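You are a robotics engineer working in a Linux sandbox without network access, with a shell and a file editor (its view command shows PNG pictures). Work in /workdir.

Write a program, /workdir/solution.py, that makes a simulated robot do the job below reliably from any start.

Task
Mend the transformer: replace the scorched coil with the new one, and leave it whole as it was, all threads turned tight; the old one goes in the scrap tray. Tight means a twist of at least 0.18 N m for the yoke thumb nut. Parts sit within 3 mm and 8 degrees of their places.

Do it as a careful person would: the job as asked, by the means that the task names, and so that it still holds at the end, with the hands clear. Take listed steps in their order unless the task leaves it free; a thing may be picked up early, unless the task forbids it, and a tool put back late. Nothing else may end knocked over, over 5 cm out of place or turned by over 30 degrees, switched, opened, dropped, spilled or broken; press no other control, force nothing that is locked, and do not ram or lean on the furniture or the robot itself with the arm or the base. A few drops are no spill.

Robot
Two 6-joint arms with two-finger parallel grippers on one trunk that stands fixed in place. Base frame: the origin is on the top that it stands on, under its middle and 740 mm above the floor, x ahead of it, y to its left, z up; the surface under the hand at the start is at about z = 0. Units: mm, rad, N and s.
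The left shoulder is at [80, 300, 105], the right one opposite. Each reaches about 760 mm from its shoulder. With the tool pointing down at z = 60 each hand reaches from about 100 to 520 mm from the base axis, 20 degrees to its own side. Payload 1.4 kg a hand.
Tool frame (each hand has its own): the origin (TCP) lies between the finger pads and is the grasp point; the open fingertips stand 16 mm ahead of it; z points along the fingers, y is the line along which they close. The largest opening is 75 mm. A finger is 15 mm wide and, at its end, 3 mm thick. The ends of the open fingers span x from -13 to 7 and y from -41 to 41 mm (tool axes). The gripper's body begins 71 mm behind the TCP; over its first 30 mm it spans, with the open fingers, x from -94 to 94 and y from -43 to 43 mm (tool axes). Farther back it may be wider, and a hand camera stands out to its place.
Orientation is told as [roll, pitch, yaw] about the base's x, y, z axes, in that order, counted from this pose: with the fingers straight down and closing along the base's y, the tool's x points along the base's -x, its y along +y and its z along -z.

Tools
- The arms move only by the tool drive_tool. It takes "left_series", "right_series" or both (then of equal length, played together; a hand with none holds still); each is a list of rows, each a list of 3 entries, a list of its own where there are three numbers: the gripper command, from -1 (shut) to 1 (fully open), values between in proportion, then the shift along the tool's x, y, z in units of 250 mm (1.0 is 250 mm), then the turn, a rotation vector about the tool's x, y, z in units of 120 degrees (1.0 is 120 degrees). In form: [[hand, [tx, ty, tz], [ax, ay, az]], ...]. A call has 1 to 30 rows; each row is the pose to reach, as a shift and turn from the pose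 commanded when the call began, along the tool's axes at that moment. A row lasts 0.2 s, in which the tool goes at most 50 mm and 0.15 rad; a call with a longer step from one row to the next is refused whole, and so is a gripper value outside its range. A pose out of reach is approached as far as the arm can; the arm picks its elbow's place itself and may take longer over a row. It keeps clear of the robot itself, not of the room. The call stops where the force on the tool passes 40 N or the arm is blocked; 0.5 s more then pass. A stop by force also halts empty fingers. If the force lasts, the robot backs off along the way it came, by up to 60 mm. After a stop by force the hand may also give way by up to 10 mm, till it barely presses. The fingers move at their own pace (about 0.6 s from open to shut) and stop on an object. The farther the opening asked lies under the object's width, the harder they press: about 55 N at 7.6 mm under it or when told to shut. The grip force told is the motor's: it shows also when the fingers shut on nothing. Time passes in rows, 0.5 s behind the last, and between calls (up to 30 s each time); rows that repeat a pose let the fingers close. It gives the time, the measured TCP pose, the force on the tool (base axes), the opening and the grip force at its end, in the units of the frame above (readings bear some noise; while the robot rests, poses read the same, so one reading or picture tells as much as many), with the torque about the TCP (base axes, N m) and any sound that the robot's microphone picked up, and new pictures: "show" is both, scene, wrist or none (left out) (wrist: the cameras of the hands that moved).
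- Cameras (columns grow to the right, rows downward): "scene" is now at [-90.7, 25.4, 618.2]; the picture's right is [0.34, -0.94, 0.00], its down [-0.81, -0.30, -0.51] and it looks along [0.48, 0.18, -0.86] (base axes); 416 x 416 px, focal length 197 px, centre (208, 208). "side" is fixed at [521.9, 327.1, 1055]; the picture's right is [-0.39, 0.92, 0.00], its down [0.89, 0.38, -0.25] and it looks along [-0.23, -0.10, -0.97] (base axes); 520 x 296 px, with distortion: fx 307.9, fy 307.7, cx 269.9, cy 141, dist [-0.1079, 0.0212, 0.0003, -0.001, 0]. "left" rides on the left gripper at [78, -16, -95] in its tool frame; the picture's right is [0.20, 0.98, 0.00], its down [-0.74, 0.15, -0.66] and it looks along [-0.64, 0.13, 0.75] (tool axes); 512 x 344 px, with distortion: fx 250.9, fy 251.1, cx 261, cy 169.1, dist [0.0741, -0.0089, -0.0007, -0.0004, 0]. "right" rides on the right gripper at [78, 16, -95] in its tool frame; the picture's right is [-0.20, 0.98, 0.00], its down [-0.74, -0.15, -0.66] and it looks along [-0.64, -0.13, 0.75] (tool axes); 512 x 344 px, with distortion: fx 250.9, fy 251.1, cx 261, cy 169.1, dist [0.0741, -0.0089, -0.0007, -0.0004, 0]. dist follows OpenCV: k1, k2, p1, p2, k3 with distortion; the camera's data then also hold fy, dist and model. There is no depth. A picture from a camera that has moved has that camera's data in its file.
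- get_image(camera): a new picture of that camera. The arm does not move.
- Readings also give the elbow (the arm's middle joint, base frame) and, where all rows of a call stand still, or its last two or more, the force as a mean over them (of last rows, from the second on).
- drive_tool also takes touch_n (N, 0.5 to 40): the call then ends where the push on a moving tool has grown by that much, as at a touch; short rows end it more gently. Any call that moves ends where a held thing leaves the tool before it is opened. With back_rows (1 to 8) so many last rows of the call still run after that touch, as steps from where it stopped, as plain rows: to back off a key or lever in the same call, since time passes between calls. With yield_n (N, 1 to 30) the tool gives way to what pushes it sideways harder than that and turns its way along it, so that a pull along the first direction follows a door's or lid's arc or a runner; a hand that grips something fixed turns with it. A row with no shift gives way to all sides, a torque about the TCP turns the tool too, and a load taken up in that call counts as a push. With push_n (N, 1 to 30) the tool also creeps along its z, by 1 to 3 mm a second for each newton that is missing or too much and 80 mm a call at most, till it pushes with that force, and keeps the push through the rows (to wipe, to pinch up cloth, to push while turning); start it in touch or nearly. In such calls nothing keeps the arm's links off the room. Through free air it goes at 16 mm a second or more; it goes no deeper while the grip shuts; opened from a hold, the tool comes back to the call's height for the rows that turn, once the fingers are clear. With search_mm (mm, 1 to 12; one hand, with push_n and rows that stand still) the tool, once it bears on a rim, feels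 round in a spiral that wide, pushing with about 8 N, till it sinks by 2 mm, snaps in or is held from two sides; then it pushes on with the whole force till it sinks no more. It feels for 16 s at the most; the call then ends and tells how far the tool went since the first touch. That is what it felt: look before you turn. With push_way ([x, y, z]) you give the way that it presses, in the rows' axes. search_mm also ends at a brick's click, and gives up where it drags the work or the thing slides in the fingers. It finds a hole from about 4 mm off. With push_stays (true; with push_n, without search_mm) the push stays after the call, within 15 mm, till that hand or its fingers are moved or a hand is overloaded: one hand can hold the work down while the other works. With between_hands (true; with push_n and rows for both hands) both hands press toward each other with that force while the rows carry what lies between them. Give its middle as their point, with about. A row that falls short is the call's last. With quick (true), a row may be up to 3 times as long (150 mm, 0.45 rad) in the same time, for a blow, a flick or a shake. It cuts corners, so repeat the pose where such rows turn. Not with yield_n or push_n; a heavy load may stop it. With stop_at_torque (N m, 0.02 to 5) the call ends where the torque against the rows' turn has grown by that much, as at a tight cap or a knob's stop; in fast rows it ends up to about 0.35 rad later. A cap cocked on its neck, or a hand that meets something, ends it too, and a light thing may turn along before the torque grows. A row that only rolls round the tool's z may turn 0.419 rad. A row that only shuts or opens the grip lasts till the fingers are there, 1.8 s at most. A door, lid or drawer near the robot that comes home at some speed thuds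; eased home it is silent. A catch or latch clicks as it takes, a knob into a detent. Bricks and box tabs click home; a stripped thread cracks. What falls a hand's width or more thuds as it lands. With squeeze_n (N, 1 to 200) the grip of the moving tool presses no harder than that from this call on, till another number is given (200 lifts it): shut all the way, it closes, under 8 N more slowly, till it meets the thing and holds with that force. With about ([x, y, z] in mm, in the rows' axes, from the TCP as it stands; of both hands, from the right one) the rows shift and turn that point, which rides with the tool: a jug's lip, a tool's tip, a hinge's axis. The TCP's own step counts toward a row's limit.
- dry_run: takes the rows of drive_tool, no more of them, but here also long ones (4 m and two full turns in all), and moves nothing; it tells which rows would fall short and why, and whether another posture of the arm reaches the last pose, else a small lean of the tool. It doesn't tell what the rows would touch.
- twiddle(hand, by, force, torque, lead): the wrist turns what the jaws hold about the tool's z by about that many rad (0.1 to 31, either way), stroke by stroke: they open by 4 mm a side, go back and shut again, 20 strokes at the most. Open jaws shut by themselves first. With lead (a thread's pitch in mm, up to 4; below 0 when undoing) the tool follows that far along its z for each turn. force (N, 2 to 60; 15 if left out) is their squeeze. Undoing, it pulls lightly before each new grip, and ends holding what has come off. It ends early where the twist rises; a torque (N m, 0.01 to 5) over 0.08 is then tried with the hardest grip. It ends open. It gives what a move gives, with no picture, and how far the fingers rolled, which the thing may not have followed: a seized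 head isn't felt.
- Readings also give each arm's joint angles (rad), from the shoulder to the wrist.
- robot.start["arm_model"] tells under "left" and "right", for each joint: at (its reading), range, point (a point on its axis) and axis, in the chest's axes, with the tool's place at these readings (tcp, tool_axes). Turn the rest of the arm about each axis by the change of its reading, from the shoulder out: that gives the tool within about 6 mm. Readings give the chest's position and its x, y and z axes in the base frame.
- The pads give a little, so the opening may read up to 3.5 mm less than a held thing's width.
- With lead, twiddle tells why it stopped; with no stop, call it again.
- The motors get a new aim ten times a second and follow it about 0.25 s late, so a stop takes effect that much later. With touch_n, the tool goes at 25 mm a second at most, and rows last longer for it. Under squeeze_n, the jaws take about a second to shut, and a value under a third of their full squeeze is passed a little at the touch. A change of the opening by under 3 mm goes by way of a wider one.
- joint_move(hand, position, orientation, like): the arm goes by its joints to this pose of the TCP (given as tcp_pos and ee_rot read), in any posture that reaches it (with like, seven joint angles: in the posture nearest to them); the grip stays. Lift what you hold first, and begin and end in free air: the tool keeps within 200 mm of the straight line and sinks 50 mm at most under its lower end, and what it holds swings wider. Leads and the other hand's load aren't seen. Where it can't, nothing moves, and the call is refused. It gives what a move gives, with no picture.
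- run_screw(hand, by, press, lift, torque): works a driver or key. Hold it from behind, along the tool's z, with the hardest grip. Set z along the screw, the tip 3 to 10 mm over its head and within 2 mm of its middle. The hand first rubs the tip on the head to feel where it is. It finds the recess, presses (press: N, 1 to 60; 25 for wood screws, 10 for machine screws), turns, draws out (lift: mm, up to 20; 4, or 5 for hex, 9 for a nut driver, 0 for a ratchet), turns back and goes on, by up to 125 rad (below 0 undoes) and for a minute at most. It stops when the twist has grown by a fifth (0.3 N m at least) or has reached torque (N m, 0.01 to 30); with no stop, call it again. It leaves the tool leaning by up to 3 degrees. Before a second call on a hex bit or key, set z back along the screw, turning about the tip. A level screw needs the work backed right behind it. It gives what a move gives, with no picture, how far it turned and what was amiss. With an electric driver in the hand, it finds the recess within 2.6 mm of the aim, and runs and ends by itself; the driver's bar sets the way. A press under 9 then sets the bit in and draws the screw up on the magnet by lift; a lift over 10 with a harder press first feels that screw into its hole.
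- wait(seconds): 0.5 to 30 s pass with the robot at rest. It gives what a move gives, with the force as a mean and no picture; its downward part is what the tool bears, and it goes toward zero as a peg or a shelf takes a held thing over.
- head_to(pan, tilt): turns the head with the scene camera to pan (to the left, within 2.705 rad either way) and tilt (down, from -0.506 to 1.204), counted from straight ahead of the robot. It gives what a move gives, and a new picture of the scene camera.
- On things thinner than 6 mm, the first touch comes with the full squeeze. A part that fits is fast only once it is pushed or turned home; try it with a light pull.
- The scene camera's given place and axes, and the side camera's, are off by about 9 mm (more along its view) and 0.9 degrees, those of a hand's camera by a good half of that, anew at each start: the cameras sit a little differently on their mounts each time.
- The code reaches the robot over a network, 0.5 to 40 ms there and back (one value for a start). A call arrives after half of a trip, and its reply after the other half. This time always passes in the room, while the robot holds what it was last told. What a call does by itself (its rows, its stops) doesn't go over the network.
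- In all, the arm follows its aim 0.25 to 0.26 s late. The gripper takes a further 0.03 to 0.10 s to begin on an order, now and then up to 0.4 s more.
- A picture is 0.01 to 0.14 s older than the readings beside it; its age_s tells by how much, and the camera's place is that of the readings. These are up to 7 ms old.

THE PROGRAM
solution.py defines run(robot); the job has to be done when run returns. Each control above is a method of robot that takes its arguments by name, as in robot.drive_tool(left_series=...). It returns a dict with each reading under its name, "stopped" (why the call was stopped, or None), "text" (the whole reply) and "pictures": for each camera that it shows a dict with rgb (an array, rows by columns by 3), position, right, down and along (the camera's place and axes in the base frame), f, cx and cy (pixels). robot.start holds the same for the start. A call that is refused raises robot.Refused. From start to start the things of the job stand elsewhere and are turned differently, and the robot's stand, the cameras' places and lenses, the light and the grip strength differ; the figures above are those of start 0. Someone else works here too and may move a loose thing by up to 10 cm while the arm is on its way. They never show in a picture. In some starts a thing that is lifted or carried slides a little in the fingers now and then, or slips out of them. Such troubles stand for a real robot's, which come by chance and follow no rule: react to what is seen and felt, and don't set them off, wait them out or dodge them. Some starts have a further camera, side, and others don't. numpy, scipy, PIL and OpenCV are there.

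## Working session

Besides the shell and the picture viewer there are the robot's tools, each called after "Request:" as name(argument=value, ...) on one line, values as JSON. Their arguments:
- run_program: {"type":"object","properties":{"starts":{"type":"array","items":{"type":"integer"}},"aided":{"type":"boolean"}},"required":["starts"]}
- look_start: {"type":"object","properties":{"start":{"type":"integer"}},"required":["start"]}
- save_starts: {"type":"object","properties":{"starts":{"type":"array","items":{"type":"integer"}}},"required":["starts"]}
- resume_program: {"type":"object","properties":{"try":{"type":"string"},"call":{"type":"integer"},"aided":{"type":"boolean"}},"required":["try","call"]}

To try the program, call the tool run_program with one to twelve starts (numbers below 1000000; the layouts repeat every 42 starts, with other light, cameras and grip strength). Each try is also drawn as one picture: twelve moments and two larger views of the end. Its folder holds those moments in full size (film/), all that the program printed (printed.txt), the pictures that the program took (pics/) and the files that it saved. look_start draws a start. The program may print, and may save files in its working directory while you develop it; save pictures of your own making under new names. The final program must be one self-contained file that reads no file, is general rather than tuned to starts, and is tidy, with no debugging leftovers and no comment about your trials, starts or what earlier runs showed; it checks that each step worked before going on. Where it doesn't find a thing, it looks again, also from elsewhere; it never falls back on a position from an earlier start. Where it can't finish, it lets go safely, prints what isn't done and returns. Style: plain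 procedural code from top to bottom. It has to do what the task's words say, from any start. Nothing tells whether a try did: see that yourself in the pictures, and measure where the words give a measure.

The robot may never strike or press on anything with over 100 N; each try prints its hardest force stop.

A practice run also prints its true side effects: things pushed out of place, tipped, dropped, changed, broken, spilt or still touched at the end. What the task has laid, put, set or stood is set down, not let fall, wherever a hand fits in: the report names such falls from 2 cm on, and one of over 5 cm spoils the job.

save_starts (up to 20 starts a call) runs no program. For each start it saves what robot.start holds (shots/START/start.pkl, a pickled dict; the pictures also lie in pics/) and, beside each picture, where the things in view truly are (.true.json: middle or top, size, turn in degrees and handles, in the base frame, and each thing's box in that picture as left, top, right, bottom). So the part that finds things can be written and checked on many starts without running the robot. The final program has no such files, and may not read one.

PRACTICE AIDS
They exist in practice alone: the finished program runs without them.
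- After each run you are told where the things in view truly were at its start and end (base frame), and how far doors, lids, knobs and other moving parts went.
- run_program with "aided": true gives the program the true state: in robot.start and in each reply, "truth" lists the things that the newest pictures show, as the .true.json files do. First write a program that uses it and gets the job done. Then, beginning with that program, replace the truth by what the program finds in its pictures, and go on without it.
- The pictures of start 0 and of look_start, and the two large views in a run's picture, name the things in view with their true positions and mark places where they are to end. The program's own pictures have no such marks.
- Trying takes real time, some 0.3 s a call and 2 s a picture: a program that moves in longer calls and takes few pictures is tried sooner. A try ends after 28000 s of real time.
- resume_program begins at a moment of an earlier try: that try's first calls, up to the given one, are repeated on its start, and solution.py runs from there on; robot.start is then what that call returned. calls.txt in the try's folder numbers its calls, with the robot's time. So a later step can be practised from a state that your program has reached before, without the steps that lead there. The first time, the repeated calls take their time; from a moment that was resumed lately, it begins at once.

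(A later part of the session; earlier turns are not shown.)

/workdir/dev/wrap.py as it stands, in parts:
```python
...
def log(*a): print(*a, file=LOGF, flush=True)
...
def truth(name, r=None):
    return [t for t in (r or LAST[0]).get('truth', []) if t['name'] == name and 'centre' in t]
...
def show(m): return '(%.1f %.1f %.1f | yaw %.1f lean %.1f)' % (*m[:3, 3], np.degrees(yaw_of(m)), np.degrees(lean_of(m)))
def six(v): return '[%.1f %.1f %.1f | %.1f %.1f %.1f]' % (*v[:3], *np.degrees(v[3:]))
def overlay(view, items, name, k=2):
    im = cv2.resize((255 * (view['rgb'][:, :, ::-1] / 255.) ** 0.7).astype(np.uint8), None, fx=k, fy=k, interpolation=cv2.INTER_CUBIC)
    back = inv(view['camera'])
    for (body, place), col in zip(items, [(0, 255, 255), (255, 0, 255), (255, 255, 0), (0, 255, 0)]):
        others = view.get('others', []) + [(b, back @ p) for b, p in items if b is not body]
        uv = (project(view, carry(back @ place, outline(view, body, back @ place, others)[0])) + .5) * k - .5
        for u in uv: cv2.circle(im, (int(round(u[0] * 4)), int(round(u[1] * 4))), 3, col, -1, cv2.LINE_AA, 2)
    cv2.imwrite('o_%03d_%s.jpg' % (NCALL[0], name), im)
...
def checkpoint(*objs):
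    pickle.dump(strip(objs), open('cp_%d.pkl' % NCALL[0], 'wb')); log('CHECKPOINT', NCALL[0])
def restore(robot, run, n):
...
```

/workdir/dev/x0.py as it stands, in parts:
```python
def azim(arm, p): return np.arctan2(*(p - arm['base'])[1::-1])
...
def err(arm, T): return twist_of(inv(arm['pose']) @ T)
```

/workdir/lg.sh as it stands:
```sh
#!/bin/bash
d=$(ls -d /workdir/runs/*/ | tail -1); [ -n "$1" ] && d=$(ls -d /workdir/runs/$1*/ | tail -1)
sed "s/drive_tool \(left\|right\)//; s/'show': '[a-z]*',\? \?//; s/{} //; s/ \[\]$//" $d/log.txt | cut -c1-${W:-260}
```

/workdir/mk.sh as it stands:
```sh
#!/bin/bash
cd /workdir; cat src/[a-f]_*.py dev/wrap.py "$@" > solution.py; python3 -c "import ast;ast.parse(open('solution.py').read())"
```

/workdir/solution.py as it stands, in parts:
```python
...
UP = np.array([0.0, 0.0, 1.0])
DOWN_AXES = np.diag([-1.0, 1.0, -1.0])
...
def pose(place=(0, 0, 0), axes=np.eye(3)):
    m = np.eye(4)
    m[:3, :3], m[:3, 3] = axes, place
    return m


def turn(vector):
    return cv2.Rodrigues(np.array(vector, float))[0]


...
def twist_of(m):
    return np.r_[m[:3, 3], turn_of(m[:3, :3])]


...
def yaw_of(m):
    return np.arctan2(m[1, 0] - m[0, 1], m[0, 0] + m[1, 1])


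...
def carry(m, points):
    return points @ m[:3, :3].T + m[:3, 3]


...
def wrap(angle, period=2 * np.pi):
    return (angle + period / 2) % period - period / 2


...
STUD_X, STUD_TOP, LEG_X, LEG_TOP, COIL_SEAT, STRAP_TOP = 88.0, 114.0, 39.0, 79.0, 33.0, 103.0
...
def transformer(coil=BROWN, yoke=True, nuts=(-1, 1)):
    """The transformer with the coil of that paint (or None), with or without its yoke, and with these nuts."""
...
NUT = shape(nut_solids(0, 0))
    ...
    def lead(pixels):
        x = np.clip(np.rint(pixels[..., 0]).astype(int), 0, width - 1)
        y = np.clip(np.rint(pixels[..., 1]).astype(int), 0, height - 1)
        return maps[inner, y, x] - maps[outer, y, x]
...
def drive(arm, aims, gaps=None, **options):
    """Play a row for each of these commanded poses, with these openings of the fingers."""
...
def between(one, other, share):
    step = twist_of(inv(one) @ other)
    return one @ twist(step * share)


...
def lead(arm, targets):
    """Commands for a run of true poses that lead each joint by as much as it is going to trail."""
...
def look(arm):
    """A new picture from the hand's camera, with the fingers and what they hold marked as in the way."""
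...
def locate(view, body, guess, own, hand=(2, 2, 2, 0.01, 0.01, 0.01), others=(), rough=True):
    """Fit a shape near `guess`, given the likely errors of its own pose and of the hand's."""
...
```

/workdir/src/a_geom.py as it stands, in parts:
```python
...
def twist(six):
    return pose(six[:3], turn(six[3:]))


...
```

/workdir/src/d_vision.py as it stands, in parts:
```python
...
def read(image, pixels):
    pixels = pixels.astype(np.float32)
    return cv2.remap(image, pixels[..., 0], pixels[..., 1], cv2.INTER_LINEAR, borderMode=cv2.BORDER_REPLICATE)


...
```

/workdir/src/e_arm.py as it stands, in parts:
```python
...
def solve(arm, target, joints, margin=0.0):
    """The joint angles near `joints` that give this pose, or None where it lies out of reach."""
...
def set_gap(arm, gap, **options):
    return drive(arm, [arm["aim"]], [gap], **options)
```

```bash
cd /workdir; ./lg.sh | tail -n +4 | grep -v '^#[0-9]*  1 t'
```

```text
fingers 0.9836853
#4  10 t 7.0 p [201.6, 159.7, 175.1] [-0.002, -0.157, -0.791] F [1.4, 0.3, 1.6] T [0.02, 0.01, -0.04] gap 74.9 0.0
core (239.1 127.0 1.2 | yaw -174.8 lean 1.3) 0.93259966
calib (231.9 126.0 0.0 | yaw -174.5 lean 0.1) [ -0.32   2.51   0.72   9.24 -16.29   6.74]
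#6  18 t 12.4 p [202.8, 95.5, 175.8] [-0.108, -0.01, 0.705] F [2.2, -0.1, 1.6] T [-0.03, -0.03, -0.01] gap 74.9 0.0
core (231.0 126.0 0.6 | yaw -174.5 lean 0.3) 0.91761297
calib (231.4 124.6 0.3 | yaw -175.2 lean 0.2) [ -0.03   3.47   1.03   5.79 -18.76  -4.58]
#8  16 t 17.3 p [197.4, 150.8, 176.2] [-0.021, -0.157, -0.58] F [1.8, -1.3, 1.5] T [-0.01, 0.0, 0.02] gap 74.9 0.1
core (232.3 124.9 0.1 | yaw -175.3 lean 0.1) 0.90848905
calib (232.1 124.9 0.1 | yaw -175.2 lean 0.1) [ -0.1    3.66   0.96   5.99 -19.18  -2.75]
#10  20 t 23.0 p [264.4, 158.3, 177.0] [0.11, 0.028, -2.284] F [0.9, -1.8, 1.7] T [0.01, -0.01, 0.02] gap 74.9 0.3
core (233.4 126.0 0.3 | yaw -174.8 lean 0.1) 0.92832285
calib (233.9 125.6 0.2 | yaw -174.5 lean 0.1) [  0.17   6.18  -0.68   5.42 -18.36   3.18]
#12  10 t 26.7 p [149.2, 119.2, 151.3] [0.008, 0.021, -2.986] F [0.6, -1.3, 1.7] T [0.0, -0.02, 0.06] gap 40.9 0.1
core (233.3 124.1 1.7 | yaw -172.8 lean 0.2) 0.91 err [-1.6 8.0 12.2 | -0.4 -0.4 2.0] [  0.78   5.1    2.66   4.28 -14.82  42.46]
#14  5 t 29.3 p [148.0, 111.6, 138.3] [0.012, 0.014, -3.019] F [0.7, -0.6, 0.7] T [0.04, -0.01, 0.04] gap 40.9 0.0
core (232.4 124.6 1.0 | yaw -172.7 lean 0.2) 0.9 err [0.4 1.1 11.9 | -0.1 -0.0 0.2] [  0.71   4.36   4.64   4.01 -14.68  43.94]
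#16  4 t 31.7 p [149.1, 111.2, 125.7] [0.01, 0.014, -3.026] F [-0.5, -1.1, 0.2] T [0.05, 0.02, 0.03] gap 40.9 0.1
core (232.9 125.5 0.8 | yaw -172.4 lean 0.1) 0.93 err [-0.1 0.4 -0.8 | -0.2 0.0 -0.2] [  0.79   4.93   5.24   3.49 -14.76  43.29]
#18  3 t 33.9 p [148.9, 110.7, 126.1] [0.015, 0.016, -3.021] F [-1.0, 0.1, -1.0] T [0.02, -0.02, -0.02] gap 40.9 0.1
#19  11 {'quick': True, } t 36.8 p [147.3, 116.0, 123.4] [-0.007, -0.012, 0.674] F [-2.1, -1.7, 0.2] T [-0.3, -0.36, -0.07] gap 24.8 54.4
  turned 0.59 [-0.1 -0.8 -2.2 | 0.5 -0.0 -0.2] [([320.0, 138.0, 111.0], -173.0), ([145.0, 116.0, 112.0], 39.0)]
core (232.5 126.7 -0.5 | yaw -172.3 lean 0.3) 0.92 nut (88.3 -0.2 102.0 | yaw 0.0 lean 0.0) 0.96 in hand [-0.67  0.06  3.91] [  0.79   4.93   5.24   3.49 -14.76  43.29] 42.79294681549072
#21  11 {'quick': True, } t 41.2 p [148.0, 113.2, 126.1] [0.009, 0.009, -3.03] F [-0.1, -3.1, 2.2] T [0.01, 0.04, 0.08] gap 38.0 0.0
  back [0.8 1.7 0.2 | -0.1 0.1 -0.5]
core (232.6 125.1 1.4 | yaw -172.6 lean 0.1) 0.88 nut (88.2 0.1 102.9 | yaw 0.0 lean 0.0) 1.0 in hand [0.33 2.71 2.86] [  1.06   4.02   5.75   3.28 -14.4   43.57] 47.22150921821594
#23  11 {'quick': True, } t 45.4 p [147.8, 116.1, 122.9] [-0.01, -0.017, 0.689] F [1.5, -3.0, -0.4] T [0.36, 0.12, -0.04] gap 24.8 55.2
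  turned 1.18 [0.7 -0.3 -3.7 | 0.3 0.2 0.6] [([320.0, 138.0, 111.0], -173.0), ([145.0, 116.0, 112.0], -108.0)]
#24  11 {'quick': True, } t 48.3 p [146.4, 111.2, 128.3] [0.014, 0.012, -3.024] F [1.7, -1.8, 1.5] T [-0.01, 0.02, 0.06] gap 38.0 0.1
  back [2.0 0.8 0.4 | -0.0 0.2 -0.1]
#25  11 {'quick': True, } t 51.2 p [148.1, 116.5, 125.4] [-0.009, -0.019, 0.676] F [-0.2, -0.9, -0.3] T [0.13, -0.03, -0.07] gap 24.8 55.1
  turned 1.77 [1.1 -0.4 -1.8 | 0.4 0.3 -0.1] [([320.0, 138.0, 111.0], -173.0), ([145.0, 116.0, 113.0], 104.0)]
#26  11 {'quick': True, } t 54.1 p [147.0, 111.9, 127.6] [0.012, 0.012, -3.026] F [0.7, -3.2, 2.9] T [0.07, 0.01, 0.07] gap 37.6 0.0
  back [1.3 1.4 -0.9 | -0.1 0.2 -0.3]
#27  11 {'quick': True, } t 57.0 p [148.2, 116.6, 124.7] [-0.011, -0.019, 0.683] F [1.9, -1.4, 0.4] T [0.03, 0.06, -0.08] gap 24.8 55.4
  turned 2.36 [1.3 -0.4 -3.1 | 0.3 0.3 0.3] [([320.0, 138.0, 111.0], -173.0), ([145.0, 116.0, 113.0], -43.0)]
#28  11 {'quick': True, } t 60.0 p [147.0, 111.1, 128.6] [0.012, 0.012, -3.021] F [1.2, -2.5, 1.5] T [-0.02, -0.01, 0.05] gap 38.6 0.2
  back [1.4 0.6 -0.5 | -0.1 0.2 0.0]
#29  11 {'quick': True, } t 62.9 p [147.9, 116.2, 126.2] [-0.009, -0.017, 0.681] F [-0.3, -0.1, -0.1] T [-0.05, -0.21, -0.07] gap 24.4 55.4
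  turned 2.9499999999999997 [0.8 -0.3 -2.2 | 0.4 0.2 0.1] [([320.0, 138.0, 111.0], -173.0), ([145.0, 116.0, 114.0], 169.0)]
core (232.2 126.2 -0.5 | yaw -172.5 lean 0.2) 0.95 nut (88.4 -0.2 104.4 | yaw -0.0 lean 0.0) 0.92 in hand [0.8  0.22 4.1 ] [  0.97   3.51   7.16   3.15 -14.67  43.19] 73.36860394477844
#31  11 {'quick': True, } t 67.1 p [147.5, 111.1, 128.0] [0.014, 0.007, -3.027] F [0.0, -1.7, 1.6] T [-0.02, -0.03, 0.05] gap 38.6 0.1
  back [1.3 0.2 -0.4 | 0.1 0.3 -0.3]
core (232.6 125.4 1.3 | yaw -172.6 lean 0.1) 0.89 nut (88.1 0.1 105.3 | yaw 0.0 lean 0.0) 1.0 in hand [0.88 0.65 2.57] [  1.06   3.2    7.22   2.99 -14.35  43.55] 78.69004964828491
#33  11 {'quick': True, } t 71.1 p [148.2, 116.4, 125.5] [-0.005, -0.023, 0.675] F [-0.4, -4.2, -0.3] T [0.06, -0.22, -0.06] gap 24.4 54.9
  turned 3.5399999999999996 [1.1 -0.2 -3.5 | 0.6 0.5 -0.2] [([320.0, 138.0, 111.0], -173.0), ([145.0, 116.0, 115.0], 22.0)]
#34  11 {'quick': True, } t 74.5 p [146.8, 111.2, 128.9] [0.014, 0.014, -3.028] F [0.3, -3.9, 1.5] T [-0.04, -0.04, 0.07] gap 38.3 0.0
  back [1.4 0.7 -1.4 | -0.0 0.2 -0.4]
#35  11 {'quick': True, } t 77.4 p [148.2, 116.4, 126.4] [-0.009, -0.021, 0.681] F [3.4, -4.0, 0.9] T [0.16, 0.22, -0.1] gap 24.1 54.7
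  turned 4.13 [1.2 -0.2 -3.2 | 0.4 0.4 0.1] [([320.0, 138.0, 111.0], -173.0), ([145.0, 116.0, 115.0], -125.0)]
#36  11 {'quick': True, } t 80.7 p [147.3, 109.3, 131.0] [0.01, 0.012, -3.032] F [-0.4, -1.8, 2.1] T [0.0, 0.01, 0.04] gap 38.0 0.0
  back [1.2 -1.2 0.1 | -0.2 0.3 -0.6]
#37  11 {'quick': True, } t 83.7 p [148.3, 116.7, 127.6] [-0.012, -0.021, 0.684] F [1.6, -4.5, 2.5] T [0.36, 0.09, -0.04] gap 24.1 54.5
  turned 4.72 [1.4 -0.4 -2.6 | 0.2 0.4 0.3] [([320.0, 138.0, 111.0], -173.0), ([145.0, 116.0, 116.0], 87.0)]
#38  11 {'quick': True, } t 87.0 p [147.7, 110.6, 130.5] [0.014, 0.013, -3.024] F [0.3, -1.5, 1.0] T [-0.07, -0.02, 0.04] gap 38.0 0.0
  back [0.7 -0.0 -1.0 | -0.0 0.2 -0.1]
#39  11 {'quick': True, } t 90.0 p [148.0, 116.2, 127.9] [-0.01, -0.019, 0.681] F [-1.1, -1.1, 0.6] T [0.0, -0.02, -0.04] gap 24.4 54.6
  turned 5.31 [0.9 -0.2 -2.9 | 0.4 0.3 0.1] [([320.0, 138.0, 111.0], -173.0), ([145.0, 116.0, 116.0], -61.0)]
core (232.3 127.0 -1.0 | yaw -172.3 lean 0.3) 0.94 nut (88.4 -0.2 106.9 | yaw -0.0 lean 0.0) 0.95 in hand [0.17 0.19 3.58] [  0.95   2.82   8.34   2.95 -14.71  43.18] 112.15201234817505
#41  11 {'quick': True, } t 94.1 p [148.1, 111.4, 129.5] [0.008, 0.007, -3.028] F [0.9, -3.0, 2.1] T [-0.01, 0.0, 0.06] gap 38.3 0.2
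  back [0.9 0.1 -1.0 | -0.2 0.2 -0.4]
core (232.1 125.4 1.0 | yaw -172.7 lean 0.1) 0.89 nut (88.1 0.1 107.6 | yaw 0.0 lean 0.0) 0.98 in hand [-0.07  0.99  1.67] [  1.22   2.02   8.42   2.98 -14.62  43.36] 116.38143563270569
#43  11 {'quick': True, } t 98.2 p [147.1, 116.2, 127.3] [-0.007, -0.017, 0.677] F [-2.4, -2.5, -4.7] T [0.15, -0.17, 0.1] gap 24.4 54.7
  turned 5.8999999999999995 [0.3 -0.7 -4.0 | 0.5 0.2 -0.1] [([320.0, 138.0, 111.0], -173.0), ([145.0, 116.0, 117.0], 150.0)]
#44  11 {'quick': True, } t 101.6 p [146.9, 111.6, 132.3] [0.011, 0.012, -3.026] F [0.8, -3.4, 2.4] T [0.0, 0.04, 0.05] gap 38.3 0.0
  back [1.1 1.1 -0.3 | -0.1 0.2 -0.3]
#45  11 {'quick': True, } t 104.5 p [148.3, 117.0, 130.6] [-0.017, -0.019, 0.679] F [0.0, -3.0, 0.9] T [0.04, -0.03, -0.06] gap 24.4 55.1
  turned 6.489999999999999 [1.7 -0.5 -1.3 | -0.1 0.3 0.0] [([320.0, 138.0, 111.0], -173.0), ([145.0, 116.0, 119.0], 2.0)]
#46  11 {'quick': True, } t 107.5 p [147.1, 111.4, 133.2] [0.014, 0.012, -3.023] F [2.1, -2.8, 1.9] T [-0.01, 0.02, 0.03] gap 38.6 0.1
  back [0.9 0.9 -0.0 | 0.0 0.2 -0.1]
#47  11 {'quick': True, } t 110.4 p [148.2, 116.6, 131.4] [-0.014, -0.021, 0.683] F [1.6, -2.8, 1.7] T [0.02, -0.02, -0.05] gap 24.8 55.3
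  turned 7.079999999999999 [1.4 -0.3 -1.1 | 0.0 0.4 0.3] [([320.0, 138.0, 111.0], -173.0), ([145.0, 116.0, 118.0], -146.0)]
CHECKPOINT 47
#48  2 t 111.3 p [147.2, 116.4, 136.8] [-0.01, -0.021, 0.677] F [-0.9, 1.3, -1.5] T [-0.02, -0.06, -0.04] gap 24.8 55.1
core (231.5 126.3 -0.9 | yaw -172.5 lean 0.3) 0.95 nut (88.3 -0.6 113.6 | yaw 0.0 lean 0.0) 0.81 in hand [0.17 0.18 5.68] [  1.02   1.59   9.45   2.98 -14.75  43.33] 138.9429531097412
CHECKPOINT 49
real 138.94457960128784
```

```bash
cd /workdir
cat > dev/x4.py <<'E'
def main(robot):
    t0 = time.time()
    arm, core, rise = restore(robot, '011_start0', 49)
    side = 1
    p = carry(core, np.array([side * STUD_X, 0, 150])); az = azim(arm, p)
    A = 1.85
    held = pose((0.2, 0.2, 21.7), DOWN_AXES)
    def see(tag=''):
        nonlocal core, held
        v = look(arm)
        c, found, _ = locate(v, transformer(nuts=(-side,)), core, (1, 1, 0, 0, 0, 0.005), others=[(NUT, arm['pose'] @ held)])
        n, f2, _ = locate(v, NUT, arm['pose'] @ held, (1.5, 1.5, 1.5, 0.03, .03, 0), (0,) * 6, others=[(transformer(nuts=(-side,)), c)])
        overlay(v, [(transformer(nuts=(-side,)), c), (NUT, n)], 'core')
        held = inv(arm['pose']) @ n; core = c
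        e = twist_of(inv(c @ pose((side * STUD_X, 0, STRAP_TOP))) @ n)
        log(tag, 'core', show(c), round(found, 2), 'nut', six(e), round(f2, 2), 'in hand', six(twist_of(held @ pose(axes=DOWN_AXES))), [(t['centre'], t['yaw']) for t in truth('yoke thumb nut') if t['centre'][0] < 200])
        return e
    def at(z, a, d=(0, 0)):
        R = core[:3, :3] @ turn(UP * (az + a - yaw_of(core))) @ DOWN_AXES
        return pose(carry(core, np.array([side * STUD_X + d[0], d[1], z])) - R @ held[:3, 3], R)
    def go(T, n=3, **kw):
        P = arm['pose']; drive(arm, (lambda a: a + a[-1:])(lead(arm, [between(P, T, (k + 1) / n) for k in range(n)])), **kw); log('   miss', six(err(arm, T)))
    see()
    for d in ((1, 0), (0, -2), (-3, 0)):
        go(at(120, A, d)); go(at(116, A, d)); see('above %s' % (d,))
        go(at(105, A, d), 5); see('down')
    go(at(120, A, (3, 0))); go(at(115, A, (3, 0))); see('above')
    drive(arm, [arm['aim']] * 3, push_n=6, search_mm=5); see('searched')
    go(at(120, A)); go(at(116, A)); see('above')
    go(at(105, A), 5); see('down')
    checkpoint(arm, core, held)
    log('real', time.time() - t0)
E
./mk.sh dev/x0.py dev/x4.py
```

```text
(no output)
```

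Request:
resume_program(try="011_start0", call=49, aided=true)

```text
start 0: the program ran to its end; ended at 157 s after 26 calls; force stops 0; side effects: tu nut2 is still touched; picture: runs/012_start0/film.png
truly, at the start (base frame, mm): transformer core middle [233.0, 127.0, 57.0], turned -173.0 degrees; red transformer coil middle [271.0, 132.0, 55.0], turned -173.0 degrees; new coil middle [160.0, -68.0, 22.0], turned 10.0 degrees; core yoke middle [233.0, 127.0, 91.0], turned -173.0 degrees; yoke thumb nut middle [320.0, 138.0, 111.0], turned -173.0 degrees; yoke thumb nut middle [145.0, 116.0, 111.0], turned -173.0 degrees; scorched coil middle [194.0, 122.0, 55.0], turned -173.0 degrees; scrap tray top [512.0, 339.0, 4.0], turned -98.0 degrees; scrap tray middle [512.0, 339.0, 20.0], turned -98.0 degrees; marker pen middle [156.0, -453.0, 9.0], turned -155.0 degrees; leaflet middle [515.0, -43.0, 133.0], turned -138.0 degrees
truly, at the end (base frame, mm): transformer core middle [233.0, 127.0, 57.0], turned -173.0 degrees; red transformer coil middle [271.0, 132.0, 55.0], turned -173.0 degrees; new coil middle [160.0, -68.0, 22.0], turned 10.0 degrees; core yoke middle [233.0, 127.0, 91.0], turned -173.0 degrees; yoke thumb nut middle [320.0, 138.0, 111.0], turned -173.0 degrees; yoke thumb nut middle [145.0, 116.0, 117.0], turned -148.0 degrees; scorched coil middle [194.0, 122.0, 55.0], turned -173.0 degrees; scrap tray top [512.0, 339.0, 4.0], turned -98.0 degrees; marker pen middle [156.0, -453.0, 9.0], turned -155.0 degrees; leaflet middle [515.0, -43.0, 133.0], turned -138.0 degrees; scrap tray middle [512.0, 339.0, 20.0], turned -98.0 degrees
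```

```bash
cd /workdir; W=420 ./lg.sh | grep -v '^#[0-9]*  1 t'
```

```text
 core (231.7 126.3 -0.9 | yaw -172.5 lean 0.3) 0.95 nut [0.5 -0.8 10.6 | -0.9 -0.4 -146.3] 0.82 in hand [0.3 0.3 21.6 | -0.1 -0.0 0.0] [([145.0, 116.0, 124.0], -146.0)]
#51  4 t 114.8 p [147.8, 116.6, 141.9] [-0.012, -0.018, 0.667] F [-1.8, 0.9, -2.5] T [0.02, -0.06, 0.01] gap 24.8 54.6
   miss [1.0 -0.2 -1.2 | -0.0 0.5 -0.0]
#52  4 t 116.2 p [147.6, 116.3, 137.5] [-0.012, -0.017, 0.665] F [0.8, -0.3, 1.1] T [0.04, -0.02, 0.01] gap 24.8 55.3
   miss [0.7 -0.1 -1.6 | -0.0 0.5 -0.1]
above (1, 0) core (232.1 126.4 -1.2 | yaw -172.5 lean 0.3) 0.95 nut [0.3 -0.2 11.7 | -0.6 -0.1 -147.0] 0.77 in hand [0.3 0.3 21.6 | -0.1 0.0 -0.0] [([145.0, 116.0, 125.0], -147.0)]
#54  6 t 119.1 p [148.2, 116.2, 129.8] [-0.014, -0.017, 0.668] F [1.3, -1.5, 5.5] T [0.21, 0.09, 0.01] gap 24.8 55.2
   miss [0.9 0.1 1.9 | -0.1 0.4 0.0]
down core (232.2 126.4 -1.0 | yaw -172.3 lean 0.3) 0.96 nut [0.2 -0.6 3.9 | -0.5 -0.2 -147.0] 0.87 in hand [0.4 0.3 21.5 | -0.2 0.0 -0.0] [([145.0, 116.0, 117.0], -147.0)]
#56  4 t 121.7 p [149.3, 117.1, 141.1] [-0.008, -0.016, 0.67] F [-0.8, -0.7, -1.6] T [-0.03, -0.06, 0.06] gap 24.8 55.2
   miss [0.2 1.1 -1.8 | 0.2 0.4 0.1]
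#57  4 t 123.0 p [148.2, 118.8, 137.0] [-0.007, -0.016, 0.67] F [0.0, -2.7, 1.7] T [0.01, -0.01, 0.05] gap 24.8 54.9
   miss [0.5 -0.9 -1.9 | 0.2 0.4 0.1]
above (0, -2) core (232.5 126.9 -1.0 | yaw -172.3 lean 0.3) 0.94 nut [0.4 -2.9 11.1 | -0.4 -0.7 -146.9] 0.77 in hand [0.4 0.4 21.5 | -0.2 0.0 0.0] [([145.0, 118.0, 124.0], -147.0)]
#59  6 t 126.1 p [148.1, 119.8, 134.7] [-0.022, -0.01, 0.668] F [1.0, -0.9, 7.9] T [0.07, 0.03, 0.01] gap 24.8 54.9
   miss [0.5 -1.6 6.8 | -0.6 0.0 0.0]
down core (232.2 126.6 -1.3 | yaw -172.4 lean 0.4) 0.94 nut [0.3 -3.6 9.0 | -0.2 0.6 -146.9] 0.91 in hand [0.5 0.4 21.4 | -0.2 0.0 -0.0] [([145.0, 119.0, 122.0], -147.0)]
#61  4 t 128.6 p [150.9, 117.9, 141.2] [-0.003, -0.01, 0.668] F [-1.5, 0.2, -2.6] T [-0.04, -0.03, 0.02] gap 24.8 55.2
   miss [0.1 -1.8 -1.4 | 0.4 0.1 0.0]
#62  4 t 129.9 p [150.9, 116.9, 137.9] [-0.007, -0.011, 0.666] F [0.3, -0.5, 1.3] T [0.04, 0.05, 0.0] gap 24.8 55.3
   miss [-0.6 -1.0 -0.7 | 0.2 0.2 -0.1]
above (-3, 0) core (232.4 126.8 -0.8 | yaw -172.4 lean 0.2) 0.95 nut [-2.1 -0.5 11.8 | 0.4 -0.6 -147.0] 0.79 in hand [0.4 0.4 21.5 | -0.3 0.1 -0.0] [([148.0, 116.0, 125.0], -147.0)]
#64  6 t 132.9 p [150.7, 117.1, 134.7] [-0.026, -0.009, 0.669] F [0.2, -0.3, 7.0] T [0.05, 0.01, 0.04] gap 24.8 54.6
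   miss [-0.5 -1.0 6.7 | -0.8 -0.1 0.1]
down core (232.3 126.6 -1.2 | yaw -172.3 lean 0.4) 0.96 nut [-1.9 -0.3 9.0 | 0.2 0.7 -146.9] 0.86 in hand [0.4 0.4 21.4 | -0.4 0.2 -0.0] [([148.0, 116.0, 122.0], -147.0)]
#66  4 t 135.5 p [145.3, 114.8, 142.5] [-0.009, -0.007, 0.667] F [-0.3, 1.3, -1.8] T [-0.05, 0.0, -0.03] gap 24.8 55.1
   miss [-1.1 0.3 -0.2 | 0.2 -0.1 -0.0]
#67  4 t 136.8 p [145.0, 116.0, 136.5] [-0.003, -0.007, 0.668] F [0.8, -1.8, 1.2] T [0.02, 0.03, 0.02] gap 24.8 54.4
   miss [-0.5 -0.9 -1.2 | 0.5 -0.0 0.0]
above core (232.3 126.8 -0.9 | yaw -172.4 lean 0.3) 0.95 nut [4.0 -0.5 10.6 | 0.7 -1.0 -146.9] 0.77 in hand [0.5 0.4 21.4 | -0.4 0.1 -0.0] [([142.0, 116.0, 124.0], -147.0)]
#69  3 {'push_n': 6, 'search_mm': 5, } t 149.1 p [147.8, 116.6, 129.4] [-0.016, 0.032, 0.67] F [2.5, -0.1, 1.3] T [-0.18, -0.1, -0.02] gap 24.8 55.2 ['the left tool went since the first touch: [3.7, 0.6, -5.4]', 'stopped in row 3 (left hand): it sank and bears again, or is held from two sides; the commanded pose is now the measured one']
searched core (231.5 126.4 -0.9 | yaw -172.6 lean 0.4) 0.96 nut [1.0 -0.1 4.0 | 2.5 0.5 -146.6] 0.93 in hand [0.6 0.4 21.0 | -0.5 -0.4 0.0] [([145.0, 116.0, 117.0], -147.0)]
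#71  4 t 151.7 p [148.9, 115.8, 141.7] [-0.01, -0.017, 0.67] F [0.1, 2.6, -2.0] T [-0.07, 0.0, -0.05] gap 24.4 54.5
   miss [0.3 0.6 -0.9 | -0.0 0.4 0.1]
#72  4 t 153.0 p [148.7, 116.6, 137.3] [-0.005, -0.017, 0.672] F [1.2, -1.1, -0.5] T [0.05, 0.02, 0.04] gap 24.4 54.6
   miss [0.7 -0.2 -1.3 | 0.3 0.5 0.3]
above core (232.1 126.5 -0.8 | yaw -172.5 lean 0.3) 0.94 nut [0.1 -0.6 11.6 | -0.9 -1.4 -146.6] 0.82 in hand [0.6 0.4 21.0 | -0.5 -0.4 0.0] [([146.0, 116.0, 124.0], -147.0)]
#74  6 t 156.0 p [148.7, 116.7, 129.7] [-0.007, -0.014, 0.67] F [2.0, -3.0, 4.1] T [0.19, 0.12, 0.0] gap 24.4 55.4
   miss [0.2 -0.6 2.0 | 0.2 0.3 0.1]
down core (232.7 127.2 -0.9 | yaw -172.3 lean 0.2) 0.95 nut [0.6 -0.5 4.1 | -0.3 -1.0 -146.8] 0.89 in hand [0.6 0.4 21.1 | -0.4 -0.3 0.0] [([145.0, 116.0, 117.0], -148.0)]
CHECKPOINT 75
real 67.05707693099976
```

```bash
cd /workdir && python3 - <<'E'
s=open('dev/x4.py').read()
s=s[:s.index('    see()\n')].replace("arm, core, rise = restore(robot, '011_start0', 49)","arm, core, held0 = restore(robot, '012_start0', 75)")
s+='''    held = held0
    N = 10; z = 107.0
    def nut(): return [(t['centre'], t['yaw']) for t in truth('yoke thumb nut') if t['centre'][0] < 200]
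    for k in range(9):
        aims = lead(arm, [at(z - (2 if k < 2 else 0) - 0.59 * (a + A) / (2 * A), -a) for a in np.linspace(-A, A, N + 1)[1:]])
        drive(arm, [arm['aim']] + aims, [0] * (N + 1), quick=True)
        z -= 0.59
        log('  turned', z, six(err(arm, at(z, -A))), nut())
        if k % 4 == 0: see()
        aims = lead(arm, [at(z, a) for a in np.linspace(-A, A, N + 1)[1:]])
        drive(arm, [arm['aim']] + aims, [38] * (N + 1), quick=True)
    checkpoint(arm, core, held)
    set_gap(arm, 0)
    a = A
    for k in range(3):
        aims = lead(arm, [at(z, b) for b in np.linspace(A, -A, 30)[1:]])
        drive(arm, aims, stop_at_torque=0.25)
        log(nut())
        if arm['stopped']: break
        z -= 0.59
        aims = lead(arm, [at(z, a) for a in np.linspace(-A, A, N + 1)[1:]])
        drive(arm, [arm['aim']] + aims, [38] * (N + 1), quick=True)
        set_gap(arm, 0)
    for k in range(8):
        r = drive(arm, [arm['aim'] @ twist([0, 0, 0, 0, 0, 0.025])] * 3)
        log('lag', (solve(arm, arm['aim'], arm['joints']) - arm['joints']) * 1000, r['left_torque'], nut())
        if r['left_torque'][2] > 0.45: break
    see()
    set_gap(arm, 40)
    log('real', time.time() - t0)
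'''
open('dev/x5.py','w').write(s)
E
./mk.sh dev/x0.py dev/x5.py
```

```text
(no output)
```

Request:
resume_program(try="012_start0", call=26, aided=true)

```text
start 0: the program ran to its end; ended at 81 s after 12 calls; force stops 0; side effects: none; picture: runs/013_start0/film.png
truly, at the start (base frame, mm): transformer core middle [233.0, 127.0, 57.0], turned -173.0 degrees; red transformer coil middle [271.0, 132.0, 55.0], turned -173.0 degrees; new coil middle [160.0, -68.0, 22.0], turned 10.0 degrees; core yoke middle [233.0, 127.0, 91.0], turned -173.0 degrees; yoke thumb nut middle [320.0, 138.0, 111.0], turned -173.0 degrees; yoke thumb nut middle [145.0, 116.0, 111.0], turned -173.0 degrees; scorched coil middle [194.0, 122.0, 55.0], turned -173.0 degrees; scrap tray top [512.0, 339.0, 4.0], turned -98.0 degrees; scrap tray middle [512.0, 339.0, 20.0], turned -98.0 degrees; marker pen middle [156.0, -453.0, 9.0], turned -155.0 degrees; leaflet middle [515.0, -43.0, 133.0], turned -138.0 degrees
truly, at the end (base frame, mm): transformer core middle [233.0, 127.0, 57.0], turned -173.0 degrees; red transformer coil middle [271.0, 132.0, 55.0], turned -173.0 degrees; new coil middle [160.0, -68.0, 22.0], turned 10.0 degrees; core yoke middle [233.0, 127.0, 91.0], turned -173.0 degrees; yoke thumb nut middle [320.0, 138.0, 111.0], turned -173.0 degrees; yoke thumb nut middle [145.0, 116.0, 111.0], turned 144.0 degrees; scorched coil middle [194.0, 122.0, 55.0], turned -173.0 degrees; scrap tray top [512.0, 339.0, 4.0], turned -98.0 degrees; marker pen middle [156.0, -453.0, 9.0], turned -155.0 degrees; leaflet middle [515.0, -43.0, 133.0], turned -138.0 degrees
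Traceback (most recent call last):
  File "solution.py", line 593, in run
    try: main(Spy(robot))
         ~~~~^^^^^^^^^^^^
  File "solution.py", line 652, in main
    drive(arm, [arm['aim']] + aims, [38] * (N + 1), quick=True)
    ~~~~~^^^^^^^^^^^^^^^^^^^^^^^^^^^^^^^^^^^^^^^^^^^^^^^^^^^^^^
  File "solution.py", line 439, in drive
    reply = arm["robot"].drive_tool(**{arm["name"] + "_series": rows}, **options)
  File "solution.py", line 546, in call
    try: r = getattr(s.r, name)(**kw)
             ~~~~~~~~~~~~~~~~~~^^^^^^
Refused: row 2 steps farther than a row can; nothing moved
```

```bash
cd /workdir; tail -3 runs/012_start0/calls.txt; W=420 ./lg.sh
```

```text
73 153.7 s drive_tool
74 156.0 s drive_tool
75 156.7 s drive_tool
#76  11 {'quick': True, } t 55.5 p [146.0, 112.3, 127.2] [0.007, 0.023, 2.892] F [1.0, -0.3, -4.4] T [-0.02, 0.14, 0.1] gap 24.8 55.0 ['left hand out of reach, approached as far as the arm can: row 3 (row 3: joint 6 at its end (1 is at the shoulder); short by 2.0 mm and 0.384 rad)']
  turned 106.41 [2.1 0.1 -3.3 | 0.1 -0.4 -20.9] [([145.0, 116.0, 113.0], 84.0)]
#77  1 t 56.2 p [146.1, 112.2, 127.2] [0.007, 0.024, 2.892] F [1.4, -2.1, -0.9] T [-0.16, 0.02, 0.02] gap 24.8 54.7
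 core (232.2 127.1 0.8 | yaw -172.5 lean 0.0) 0.88 nut [1.2 -0.1 -0.2 | 0.6 -0.1 -19.3] 0.97 in hand [0.3 0.4 20.2 | -0.4 -0.2 0.0] [([145.0, 116.0, 113.0], 84.0)]
#78  11 {'quick': True, } t 59.5 p [147.5, 119.8, 129.7] [-0.007, -0.024, 0.316] F [1.5, -3.0, 1.3] T [0.06, 0.0, -0.05] gap 38.6 0.0
#79  11 {'quick': True, } t 62.5 p [146.6, 112.1, 132.1] [0.017, 0.042, 2.899] F [1.2, -1.2, 0.0] T [-0.49, 0.12, 0.05] gap 24.8 54.9
  turned 105.82 [0.6 -0.1 1.8 | 1.0 -1.2 -20.5] [([145.0, 116.0, 112.0], -128.0)]
#80  11 {'quick': True, } t 65.5 p [146.1, 118.9, 130.6] [-0.011, -0.024, 0.311] F [0.8, -2.6, 1.4] T [-0.06, 0.0, -0.05] gap 37.6 0.2
#81  11 {'quick': True, } t 68.8 p [147.3, 111.5, 132.9] [0.017, 0.043, 2.901] F [1.9, -2.0, 0.6] T [-0.31, 0.18, 0.05] gap 24.8 54.3
  turned 105.22999999999999 [-0.3 -0.6 3.1 | 1.0 -1.2 -20.4] [([145.0, 116.0, 112.0], 21.0)]
#82  11 {'quick': True, } t 71.8 p [146.3, 119.2, 130.2] [-0.009, -0.025, 0.312] F [0.9, -3.4, 1.5] T [-0.01, -0.02, -0.05] gap 37.6 0.1
#83  11 {'quick': True, } t 74.7 p [147.9, 112.3, 132.7] [0.021, 0.042, 2.916] F [-1.5, 0.0, 0.3] T [-0.36, -0.01, 0.27] gap 24.8 55.0
  turned 104.63999999999999 [-0.7 0.3 3.5 | 1.2 -1.1 -19.5] [([145.0, 116.0, 111.0], 171.0)]
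#84  11 {'quick': True, } t 77.5 p [146.6, 119.6, 129.5] [-0.009, -0.024, 0.312] F [1.0, -3.4, 1.6] T [-0.02, -0.01, 0.03] gap 38.0 0.1
#85  11 {'quick': True, } t 79.9 p [146.7, 92.3, 130.2] [0.047, -0.098, -1.873] F [0.1, 1.4, -1.1] T [-0.07, 0.02, -0.05] gap 0.0 41.9 ['stopped in row 9 (left hand): the held thing left the tool; the commanded pose is now the measured one']
  turned 104.04999999999998 [21.4 -2.5 0.2 | 4.4 4.1 66.2] [([145.0, 116.0, 111.0], 144.0)]
#86  1 t 80.6 p [147.0, 93.8, 130.7] [0.045, -0.092, -1.874] F [0.0, -0.4, -0.3] T [-0.08, 0.02, 0.04] gap 0.0 42.6
 core (231.8 126.1 0.1 | yaw -172.4 lean 0.3) 0.74 nut [5.4 19.6 4.2 | 4.7 -3.5 67.5] 0.08 in hand [0.4 0.5 20.2 | -0.4 -0.2 0.0] [([145.0, 116.0, 111.0], 144.0)]
REFUSED drive_tool row 2 steps farther than a row can; nothing moved
Traceback (most recent call last):
  File "solution.py", line 593, in run
    try: main(Spy(robot))
         ~~~~^^^^^^^^^^^^
  File "solution.py", line 652, in main
    drive(arm, [arm['aim']] + aims, [38] * (N + 1), quick=True)
    ~~~~~^^^^^^^^^^^^^^^^^^^^^^^^^^^^^^^^^^^^^^^^^^^^^^^^^^^^^^
  File "solution.py", line 439, in drive
    reply = arm["robot"].drive_tool(**{arm["name"] + "_series": rows}, **options)
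  File "solution.py", line 546, in call
    try: r = getattr(s.r, name)(**kw)
             ~~~~~~~~~~~~~~~~~~^^^^^^
Refused: row 2 steps farther than a row can; nothing moved
```

Request:
resume_program(try="012_start0", call=75, aided=true)

```text
start 0: the program ran to its end; ended at 240 s after 36 calls; force stops 0; side effects: none; picture: runs/014_start0/film.png
truly, at the start (base frame, mm): transformer core middle [233.0, 127.0, 57.0], turned -173.0 degrees; red transformer coil middle [271.0, 132.0, 55.0], turned -173.0 degrees; new coil middle [160.0, -68.0, 22.0], turned 10.0 degrees; core yoke middle [233.0, 127.0, 91.0], turned -173.0 degrees; yoke thumb nut middle [320.0, 138.0, 111.0], turned -173.0 degrees; yoke thumb nut middle [145.0, 116.0, 111.0], turned -173.0 degrees; scorched coil middle [194.0, 122.0, 55.0], turned -173.0 degrees; scrap tray top [512.0, 339.0, 4.0], turned -98.0 degrees; scrap tray middle [512.0, 339.0, 20.0], turned -98.0 degrees; marker pen middle [156.0, -453.0, 9.0], turned -155.0 degrees; leaflet middle [515.0, -43.0, 133.0], turned -138.0 degrees
truly, at the end (base frame, mm): transformer core middle [233.0, 127.0, 57.0], turned -173.0 degrees; red transformer coil middle [271.0, 132.0, 55.0], turned -173.0 degrees; new coil middle [160.0, -68.0, 22.0], turned 10.0 degrees; core yoke middle [233.0, 127.0, 91.0], turned -173.0 degrees; yoke thumb nut middle [320.0, 138.0, 111.0], turned -173.0 degrees; yoke thumb nut middle [145.0, 116.0, 111.0], turned -179.0 degrees; scorched coil middle [194.0, 122.0, 55.0], turned -173.0 degrees; scrap tray top [512.0, 339.0, 4.0], turned -98.0 degrees; marker pen middle [156.0, -453.0, 9.0], turned -155.0 degrees; leaflet middle [515.0, -43.0, 133.0], turned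 -138.0 degrees; scrap tray middle [512.0, 339.0, 20.0], turned -98.0 degrees
```

```bash
cd /workdir; W=420 ./lg.sh
```

```text
#76  11 {'quick': True, } t 159.4 p [147.6, 110.7, 132.0] [0.024, 0.009, -3.033] F [-0.6, -3.0, 7.4] T [0.2, 0.21, 0.09] gap 24.4 54.6
  turned 106.41 [1.3 -0.9 1.6 | 0.7 0.2 -0.4] [([145.0, 116.0, 116.0], -1.0)]
#77  1 t 160.2 p [147.5, 110.8, 132.0] [0.024, 0.009, -3.032] F [-0.2, -2.8, 6.4] T [0.4, 0.13, 0.0] gap 24.4 54.6
 core (232.8 126.0 0.7 | yaw -172.5 lean 0.1) 0.91 nut [0.9 0.4 4.0 | 0.9 -0.3 1.2] 0.97 in hand [0.5 0.5 21.1 | -0.2 0.1 0.0] [([145.0, 116.0, 116.0], -1.0)]
#78  11 {'quick': True, } t 163.6 p [148.7, 116.1, 129.1] [-0.017, -0.025, 0.679] F [0.8, -1.4, 0.5] T [-0.01, -0.02, -0.08] gap 38.3 0.1
#79  11 {'quick': True, } t 166.5 p [147.0, 110.7, 131.7] [0.019, 0.014, -3.026] F [-0.6, -2.1, 3.3] T [-0.04, 0.16, 0.07] gap 24.1 55.2
  turned 105.82 [1.2 -0.2 0.9 | 0.3 0.2 0.0] [([145.0, 116.0, 116.0], 147.0)]
#80  11 {'quick': True, } t 169.4 p [148.7, 117.5, 127.8] [-0.014, -0.024, 0.679] F [2.6, -1.7, 2.7] T [0.04, -0.01, -0.05] gap 38.3 0.2
#81  11 {'quick': True, } t 172.4 p [145.5, 110.6, 130.6] [0.02, 0.011, -3.021] F [1.0, -2.3, 3.2] T [-0.11, 0.18, 0.08] gap 24.1 54.6
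  turned 105.22999999999999 [2.7 0.0 0.4 | 0.4 0.3 0.3] [([145.0, 116.0, 115.0], -65.0)]
#82  11 {'quick': True, } t 175.3 p [148.9, 116.7, 128.0] [-0.016, -0.026, 0.681] F [0.9, -1.0, 0.4] T [-0.04, 0.06, -0.09] gap 38.0 0.0
#83  11 {'quick': True, } t 178.2 p [146.0, 110.3, 130.7] [0.019, 0.016, -3.023] F [2.6, -4.1, 4.3] T [0.29, 0.37, 0.08] gap 24.1 55.3
  turned 104.63999999999999 [2.2 -0.4 1.1 | 0.3 0.0 0.2] [([145.0, 116.0, 115.0], 83.0)]
#84  11 {'quick': True, } t 181.2 p [149.5, 116.3, 127.2] [-0.016, -0.021, 0.676] F [-0.3, -1.7, 0.2] T [0.0, -0.05, -0.05] gap 38.3 0.0
#85  11 {'quick': True, } t 184.1 p [147.0, 110.7, 129.7] [0.018, 0.009, -3.025] F [0.4, -1.3, 2.8] T [-0.13, 0.25, 0.03] gap 24.1 55.2
  turned 104.04999999999998 [1.2 -0.1 0.7 | 0.3 0.4 0.1] [([145.0, 116.0, 114.0], -129.0)]
#86  1 t 184.8 p [146.5, 110.6, 129.8] [0.018, 0.014, -3.03] F [1.2, -2.2, 4.0] T [0.1, 0.15, -0.04] gap 24.1 54.3
 core (232.8 125.8 1.3 | yaw -172.6 lean 0.2) 0.9 nut [1.0 0.3 1.2 | 0.4 0.0 1.5] 0.98 in hand [1.1 0.5 21.2 | -0.1 0.3 0.0] [([145.0, 116.0, 114.0], -129.0)]
#87  11 {'quick': True, } t 188.1 p [149.9, 115.2, 126.9] [-0.019, -0.026, 0.681] F [0.2, -0.8, 0.9] T [-0.01, 0.02, -0.08] gap 38.3 0.1
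#88  11 {'quick': True, } t 191.0 p [146.6, 110.5, 129.6] [0.018, 0.016, -3.023] F [1.3, -1.1, 2.6] T [-0.17, 0.14, 0.11] gap 24.4 55.2
  turned 103.45999999999998 [0.8 -0.3 0.6 | 0.3 0.1 0.2] [([145.0, 116.0, 113.0], 20.0)]
#89  11 {'quick': True, } t 193.9 p [148.4, 117.3, 126.3] [-0.017, -0.026, 0.677] F [2.0, -1.4, 2.2] T [0.02, 0.01, -0.09] gap 38.3 0.1
#90  11 {'quick': True, } t 196.9 p [146.5, 110.5, 128.9] [0.017, 0.014, -3.023] F [0.6, -4.4, 5.0] T [0.29, 0.24, 0.1] gap 24.4 54.8
  turned 102.86999999999998 [0.9 -0.3 0.4 | 0.2 0.3 0.2] [([145.0, 116.0, 113.0], 168.0)]
#91  11 {'quick': True, } t 199.8 p [149.2, 117.3, 125.4] [-0.018, -0.028, 0.677] F [1.2, -3.4, 2.8] T [0.03, 0.01, -0.08] gap 38.3 0.2
#92  11 {'quick': True, } t 202.7 p [146.0, 110.4, 127.7] [0.018, 0.014, -3.023] F [1.7, -3.6, 3.8] T [0.23, 0.4, 0.06] gap 24.4 55.5
  turned 102.27999999999997 [1.4 -0.3 -0.2 | 0.3 0.3 0.2] [([145.0, 116.0, 112.0], -43.0)]
#93  11 {'quick': True, } t 205.7 p [150.1, 117.8, 125.6] [-0.017, -0.028, 0.677] F [1.1, -0.6, 0.5] T [-0.08, 0.0, -0.06] gap 38.6 0.0
#94  11 {'quick': True, } t 208.6 p [145.2, 110.5, 127.9] [0.021, 0.007, -3.026] F [-1.1, -1.0, 2.6] T [-0.23, 0.22, 0.05] gap 24.8 54.8
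  turned 101.68999999999997 [2.2 -0.0 0.6 | 0.4 0.7 0.0] [([145.0, 116.0, 112.0], 105.0)]
#95  1 t 209.3 p [144.7, 110.3, 127.9] [0.021, 0.009, -3.028] F [-0.6, -0.8, 2.7] T [-0.07, 0.1, -0.02] gap 24.8 54.9
 core (232.8 125.7 1.2 | yaw -172.7 lean 0.2) 0.89 nut [1.2 0.4 -1.3 | 0.5 -0.6 1.6] 0.95 in hand [2.7 0.5 22.0 | -0.1 -0.0 0.0] [([145.0, 116.0, 112.0], 105.0)]
#96  11 {'quick': True, } t 212.8 p [151.6, 118.0, 126.4] [-0.019, -0.024, 0.677] F [-1.1, 0.3, -0.8] T [-0.03, 0.02, -0.07] gap 38.6 0.1
CHECKPOINT 96
#97  1 t 213.7 p [150.6, 118.6, 126.3] [-0.015, -0.024, 0.684] F [1.9, -2.0, 2.5] T [0.24, 0.17, -0.01] gap 24.8 55.3
#98  29 {'stop_at_torque': 0.25, } t 221.3 p [143.6, 109.9, 129.0] [0.021, 0.012, -3.019] F [2.4, -3.5, 5.1] T [0.14, 0.4, 0.11] gap 24.8 55.2
[([145.0, 116.0, 111.0], -107.0)]
#99  11 {'quick': True, } t 224.2 p [150.4, 118.0, 124.5] [-0.019, -0.026, 0.679] F [1.5, -2.4, 2.3] T [0.02, 0.02, -0.02] gap 38.6 0.0
#100  1 t 225.1 p [150.4, 118.5, 124.4] [-0.016, -0.028, 0.682] F [1.0, -1.8, 0.9] T [0.06, 0.07, -0.03] gap 24.8 55.5
#101  29 {'stop_at_torque': 0.25, } t 228.6 p [152.6, 113.2, 125.1] [0.005, -0.026, -0.482] F [0.9, 0.1, -0.6] T [-0.26, 0.09, -0.07] gap 24.8 55.1 ['stopped in row 10 (left hand): the torque grew by the amount asked; the commanded pose is now the measured one']
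[([145.0, 116.0, 111.0], -173.0)]
#102  3 t 229.8 p [152.2, 113.0, 125.1] [0.005, -0.026, -0.485] F [1.4, 0.5, -0.6] T [-0.04, 0.08, 0.07] gap 24.8 54.8
lag [  1.64   2.09  -1.8   -0.2    0.1  -20.35] [-0.04, 0.08, 0.07] [([145.0, 116.0, 111.0], -173.0)]
#103  3 t 230.9 p [152.3, 112.9, 125.1] [0.005, -0.026, -0.489] F [0.2, -0.6, 0.8] T [0.15, 0.03, 0.15] gap 24.8 55.3
lag [  5.19   3.29  -2.84  -0.24   0.25 -37.8 ] [0.15, 0.03, 0.15] [([145.0, 116.0, 111.0], -173.0)]
#104  3 t 232.0 p [152.2, 112.9, 125.1] [0.004, -0.026, -0.498] F [-0.1, -0.7, 1.2] T [0.31, -0.06, 0.26] gap 24.8 54.6
lag [  8.14   5.3   -4.58   0.21   1.34 -50.85] [0.31, -0.06, 0.26] [([145.0, 116.0, 111.0], -174.0)]
#105  3 t 233.1 p [152.2, 112.9, 125.2] [0.003, -0.028, -0.515] F [-0.7, 0.7, 0.2] T [0.26, -0.07, 0.36] gap 24.8 54.6
lag [  9.66   8.07  -6.29   1.68   1.62 -57.3 ] [0.26, -0.07, 0.36] [([145.0, 116.0, 111.0], -174.0)]
#106  3 t 234.2 p [152.1, 112.9, 125.2] [0.004, -0.028, -0.538] F [-0.7, 1.0, -0.2] T [0.18, -0.06, 0.33] gap 24.8 54.9
lag [  9.48   8.12  -6.32   1.56   1.25 -59.5 ] [0.18, -0.06, 0.33] [([145.0, 116.0, 111.0], -176.0)]
#107  3 t 235.3 p [152.1, 112.7, 125.2] [0.002, -0.03, -0.557] F [0.6, 0.0, -0.5] T [0.3, -0.04, 0.38] gap 24.8 55.4
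lag [ 11.    10.47  -8.06   4.     2.58 -63.95] [0.3, -0.04, 0.38] [([145.0, 116.0, 111.0], -177.0)]
#108  3 t 236.4 p [152.1, 112.7, 125.2] [0.003, -0.03, -0.579] F [-1.3, 1.0, -0.1] T [0.28, -0.01, 0.36] gap 24.8 54.8
lag [ 11.34  10.36  -7.94   3.9    2.23 -66.61] [0.28, -0.01, 0.36] [([145.0, 116.0, 111.0], -178.0)]
#109  3 t 237.6 p [152.1, 112.6, 125.3] [0.002, -0.026, -0.6] F [-2.1, 1.2, -0.4] T [0.11, -0.17, 0.39] gap 24.8 54.8
lag [ 14.02   7.42  -5.53   1.6    5.41 -67.97] [0.11, -0.17, 0.39] [([145.0, 116.0, 111.0], -179.0)]
#110  1 t 238.3 p [152.2, 112.5, 125.3] [0.003, -0.028, -0.606] F [2.5, 0.2, 2.3] T [0.04, 0.23, 0.48] gap 24.8 54.8
 core (231.8 125.5 -0.0 | yaw -172.9 lean 0.2) 0.94 nut [0.0 0.7 -2.2 | 0.8 -0.3 140.7] 0.93 in hand [3.5 0.4 22.4 | -0.2 0.1 0.0] [([145.0, 116.0, 111.0], -179.0)]
#111  1 t 239.7 p [151.1, 113.3, 125.1] [0.007, -0.026, -0.653] F [-0.8, 0.4, -0.7] T [-0.02, 0.01, 0.02] gap 39.6 0.0
real 107.35774660110474
```

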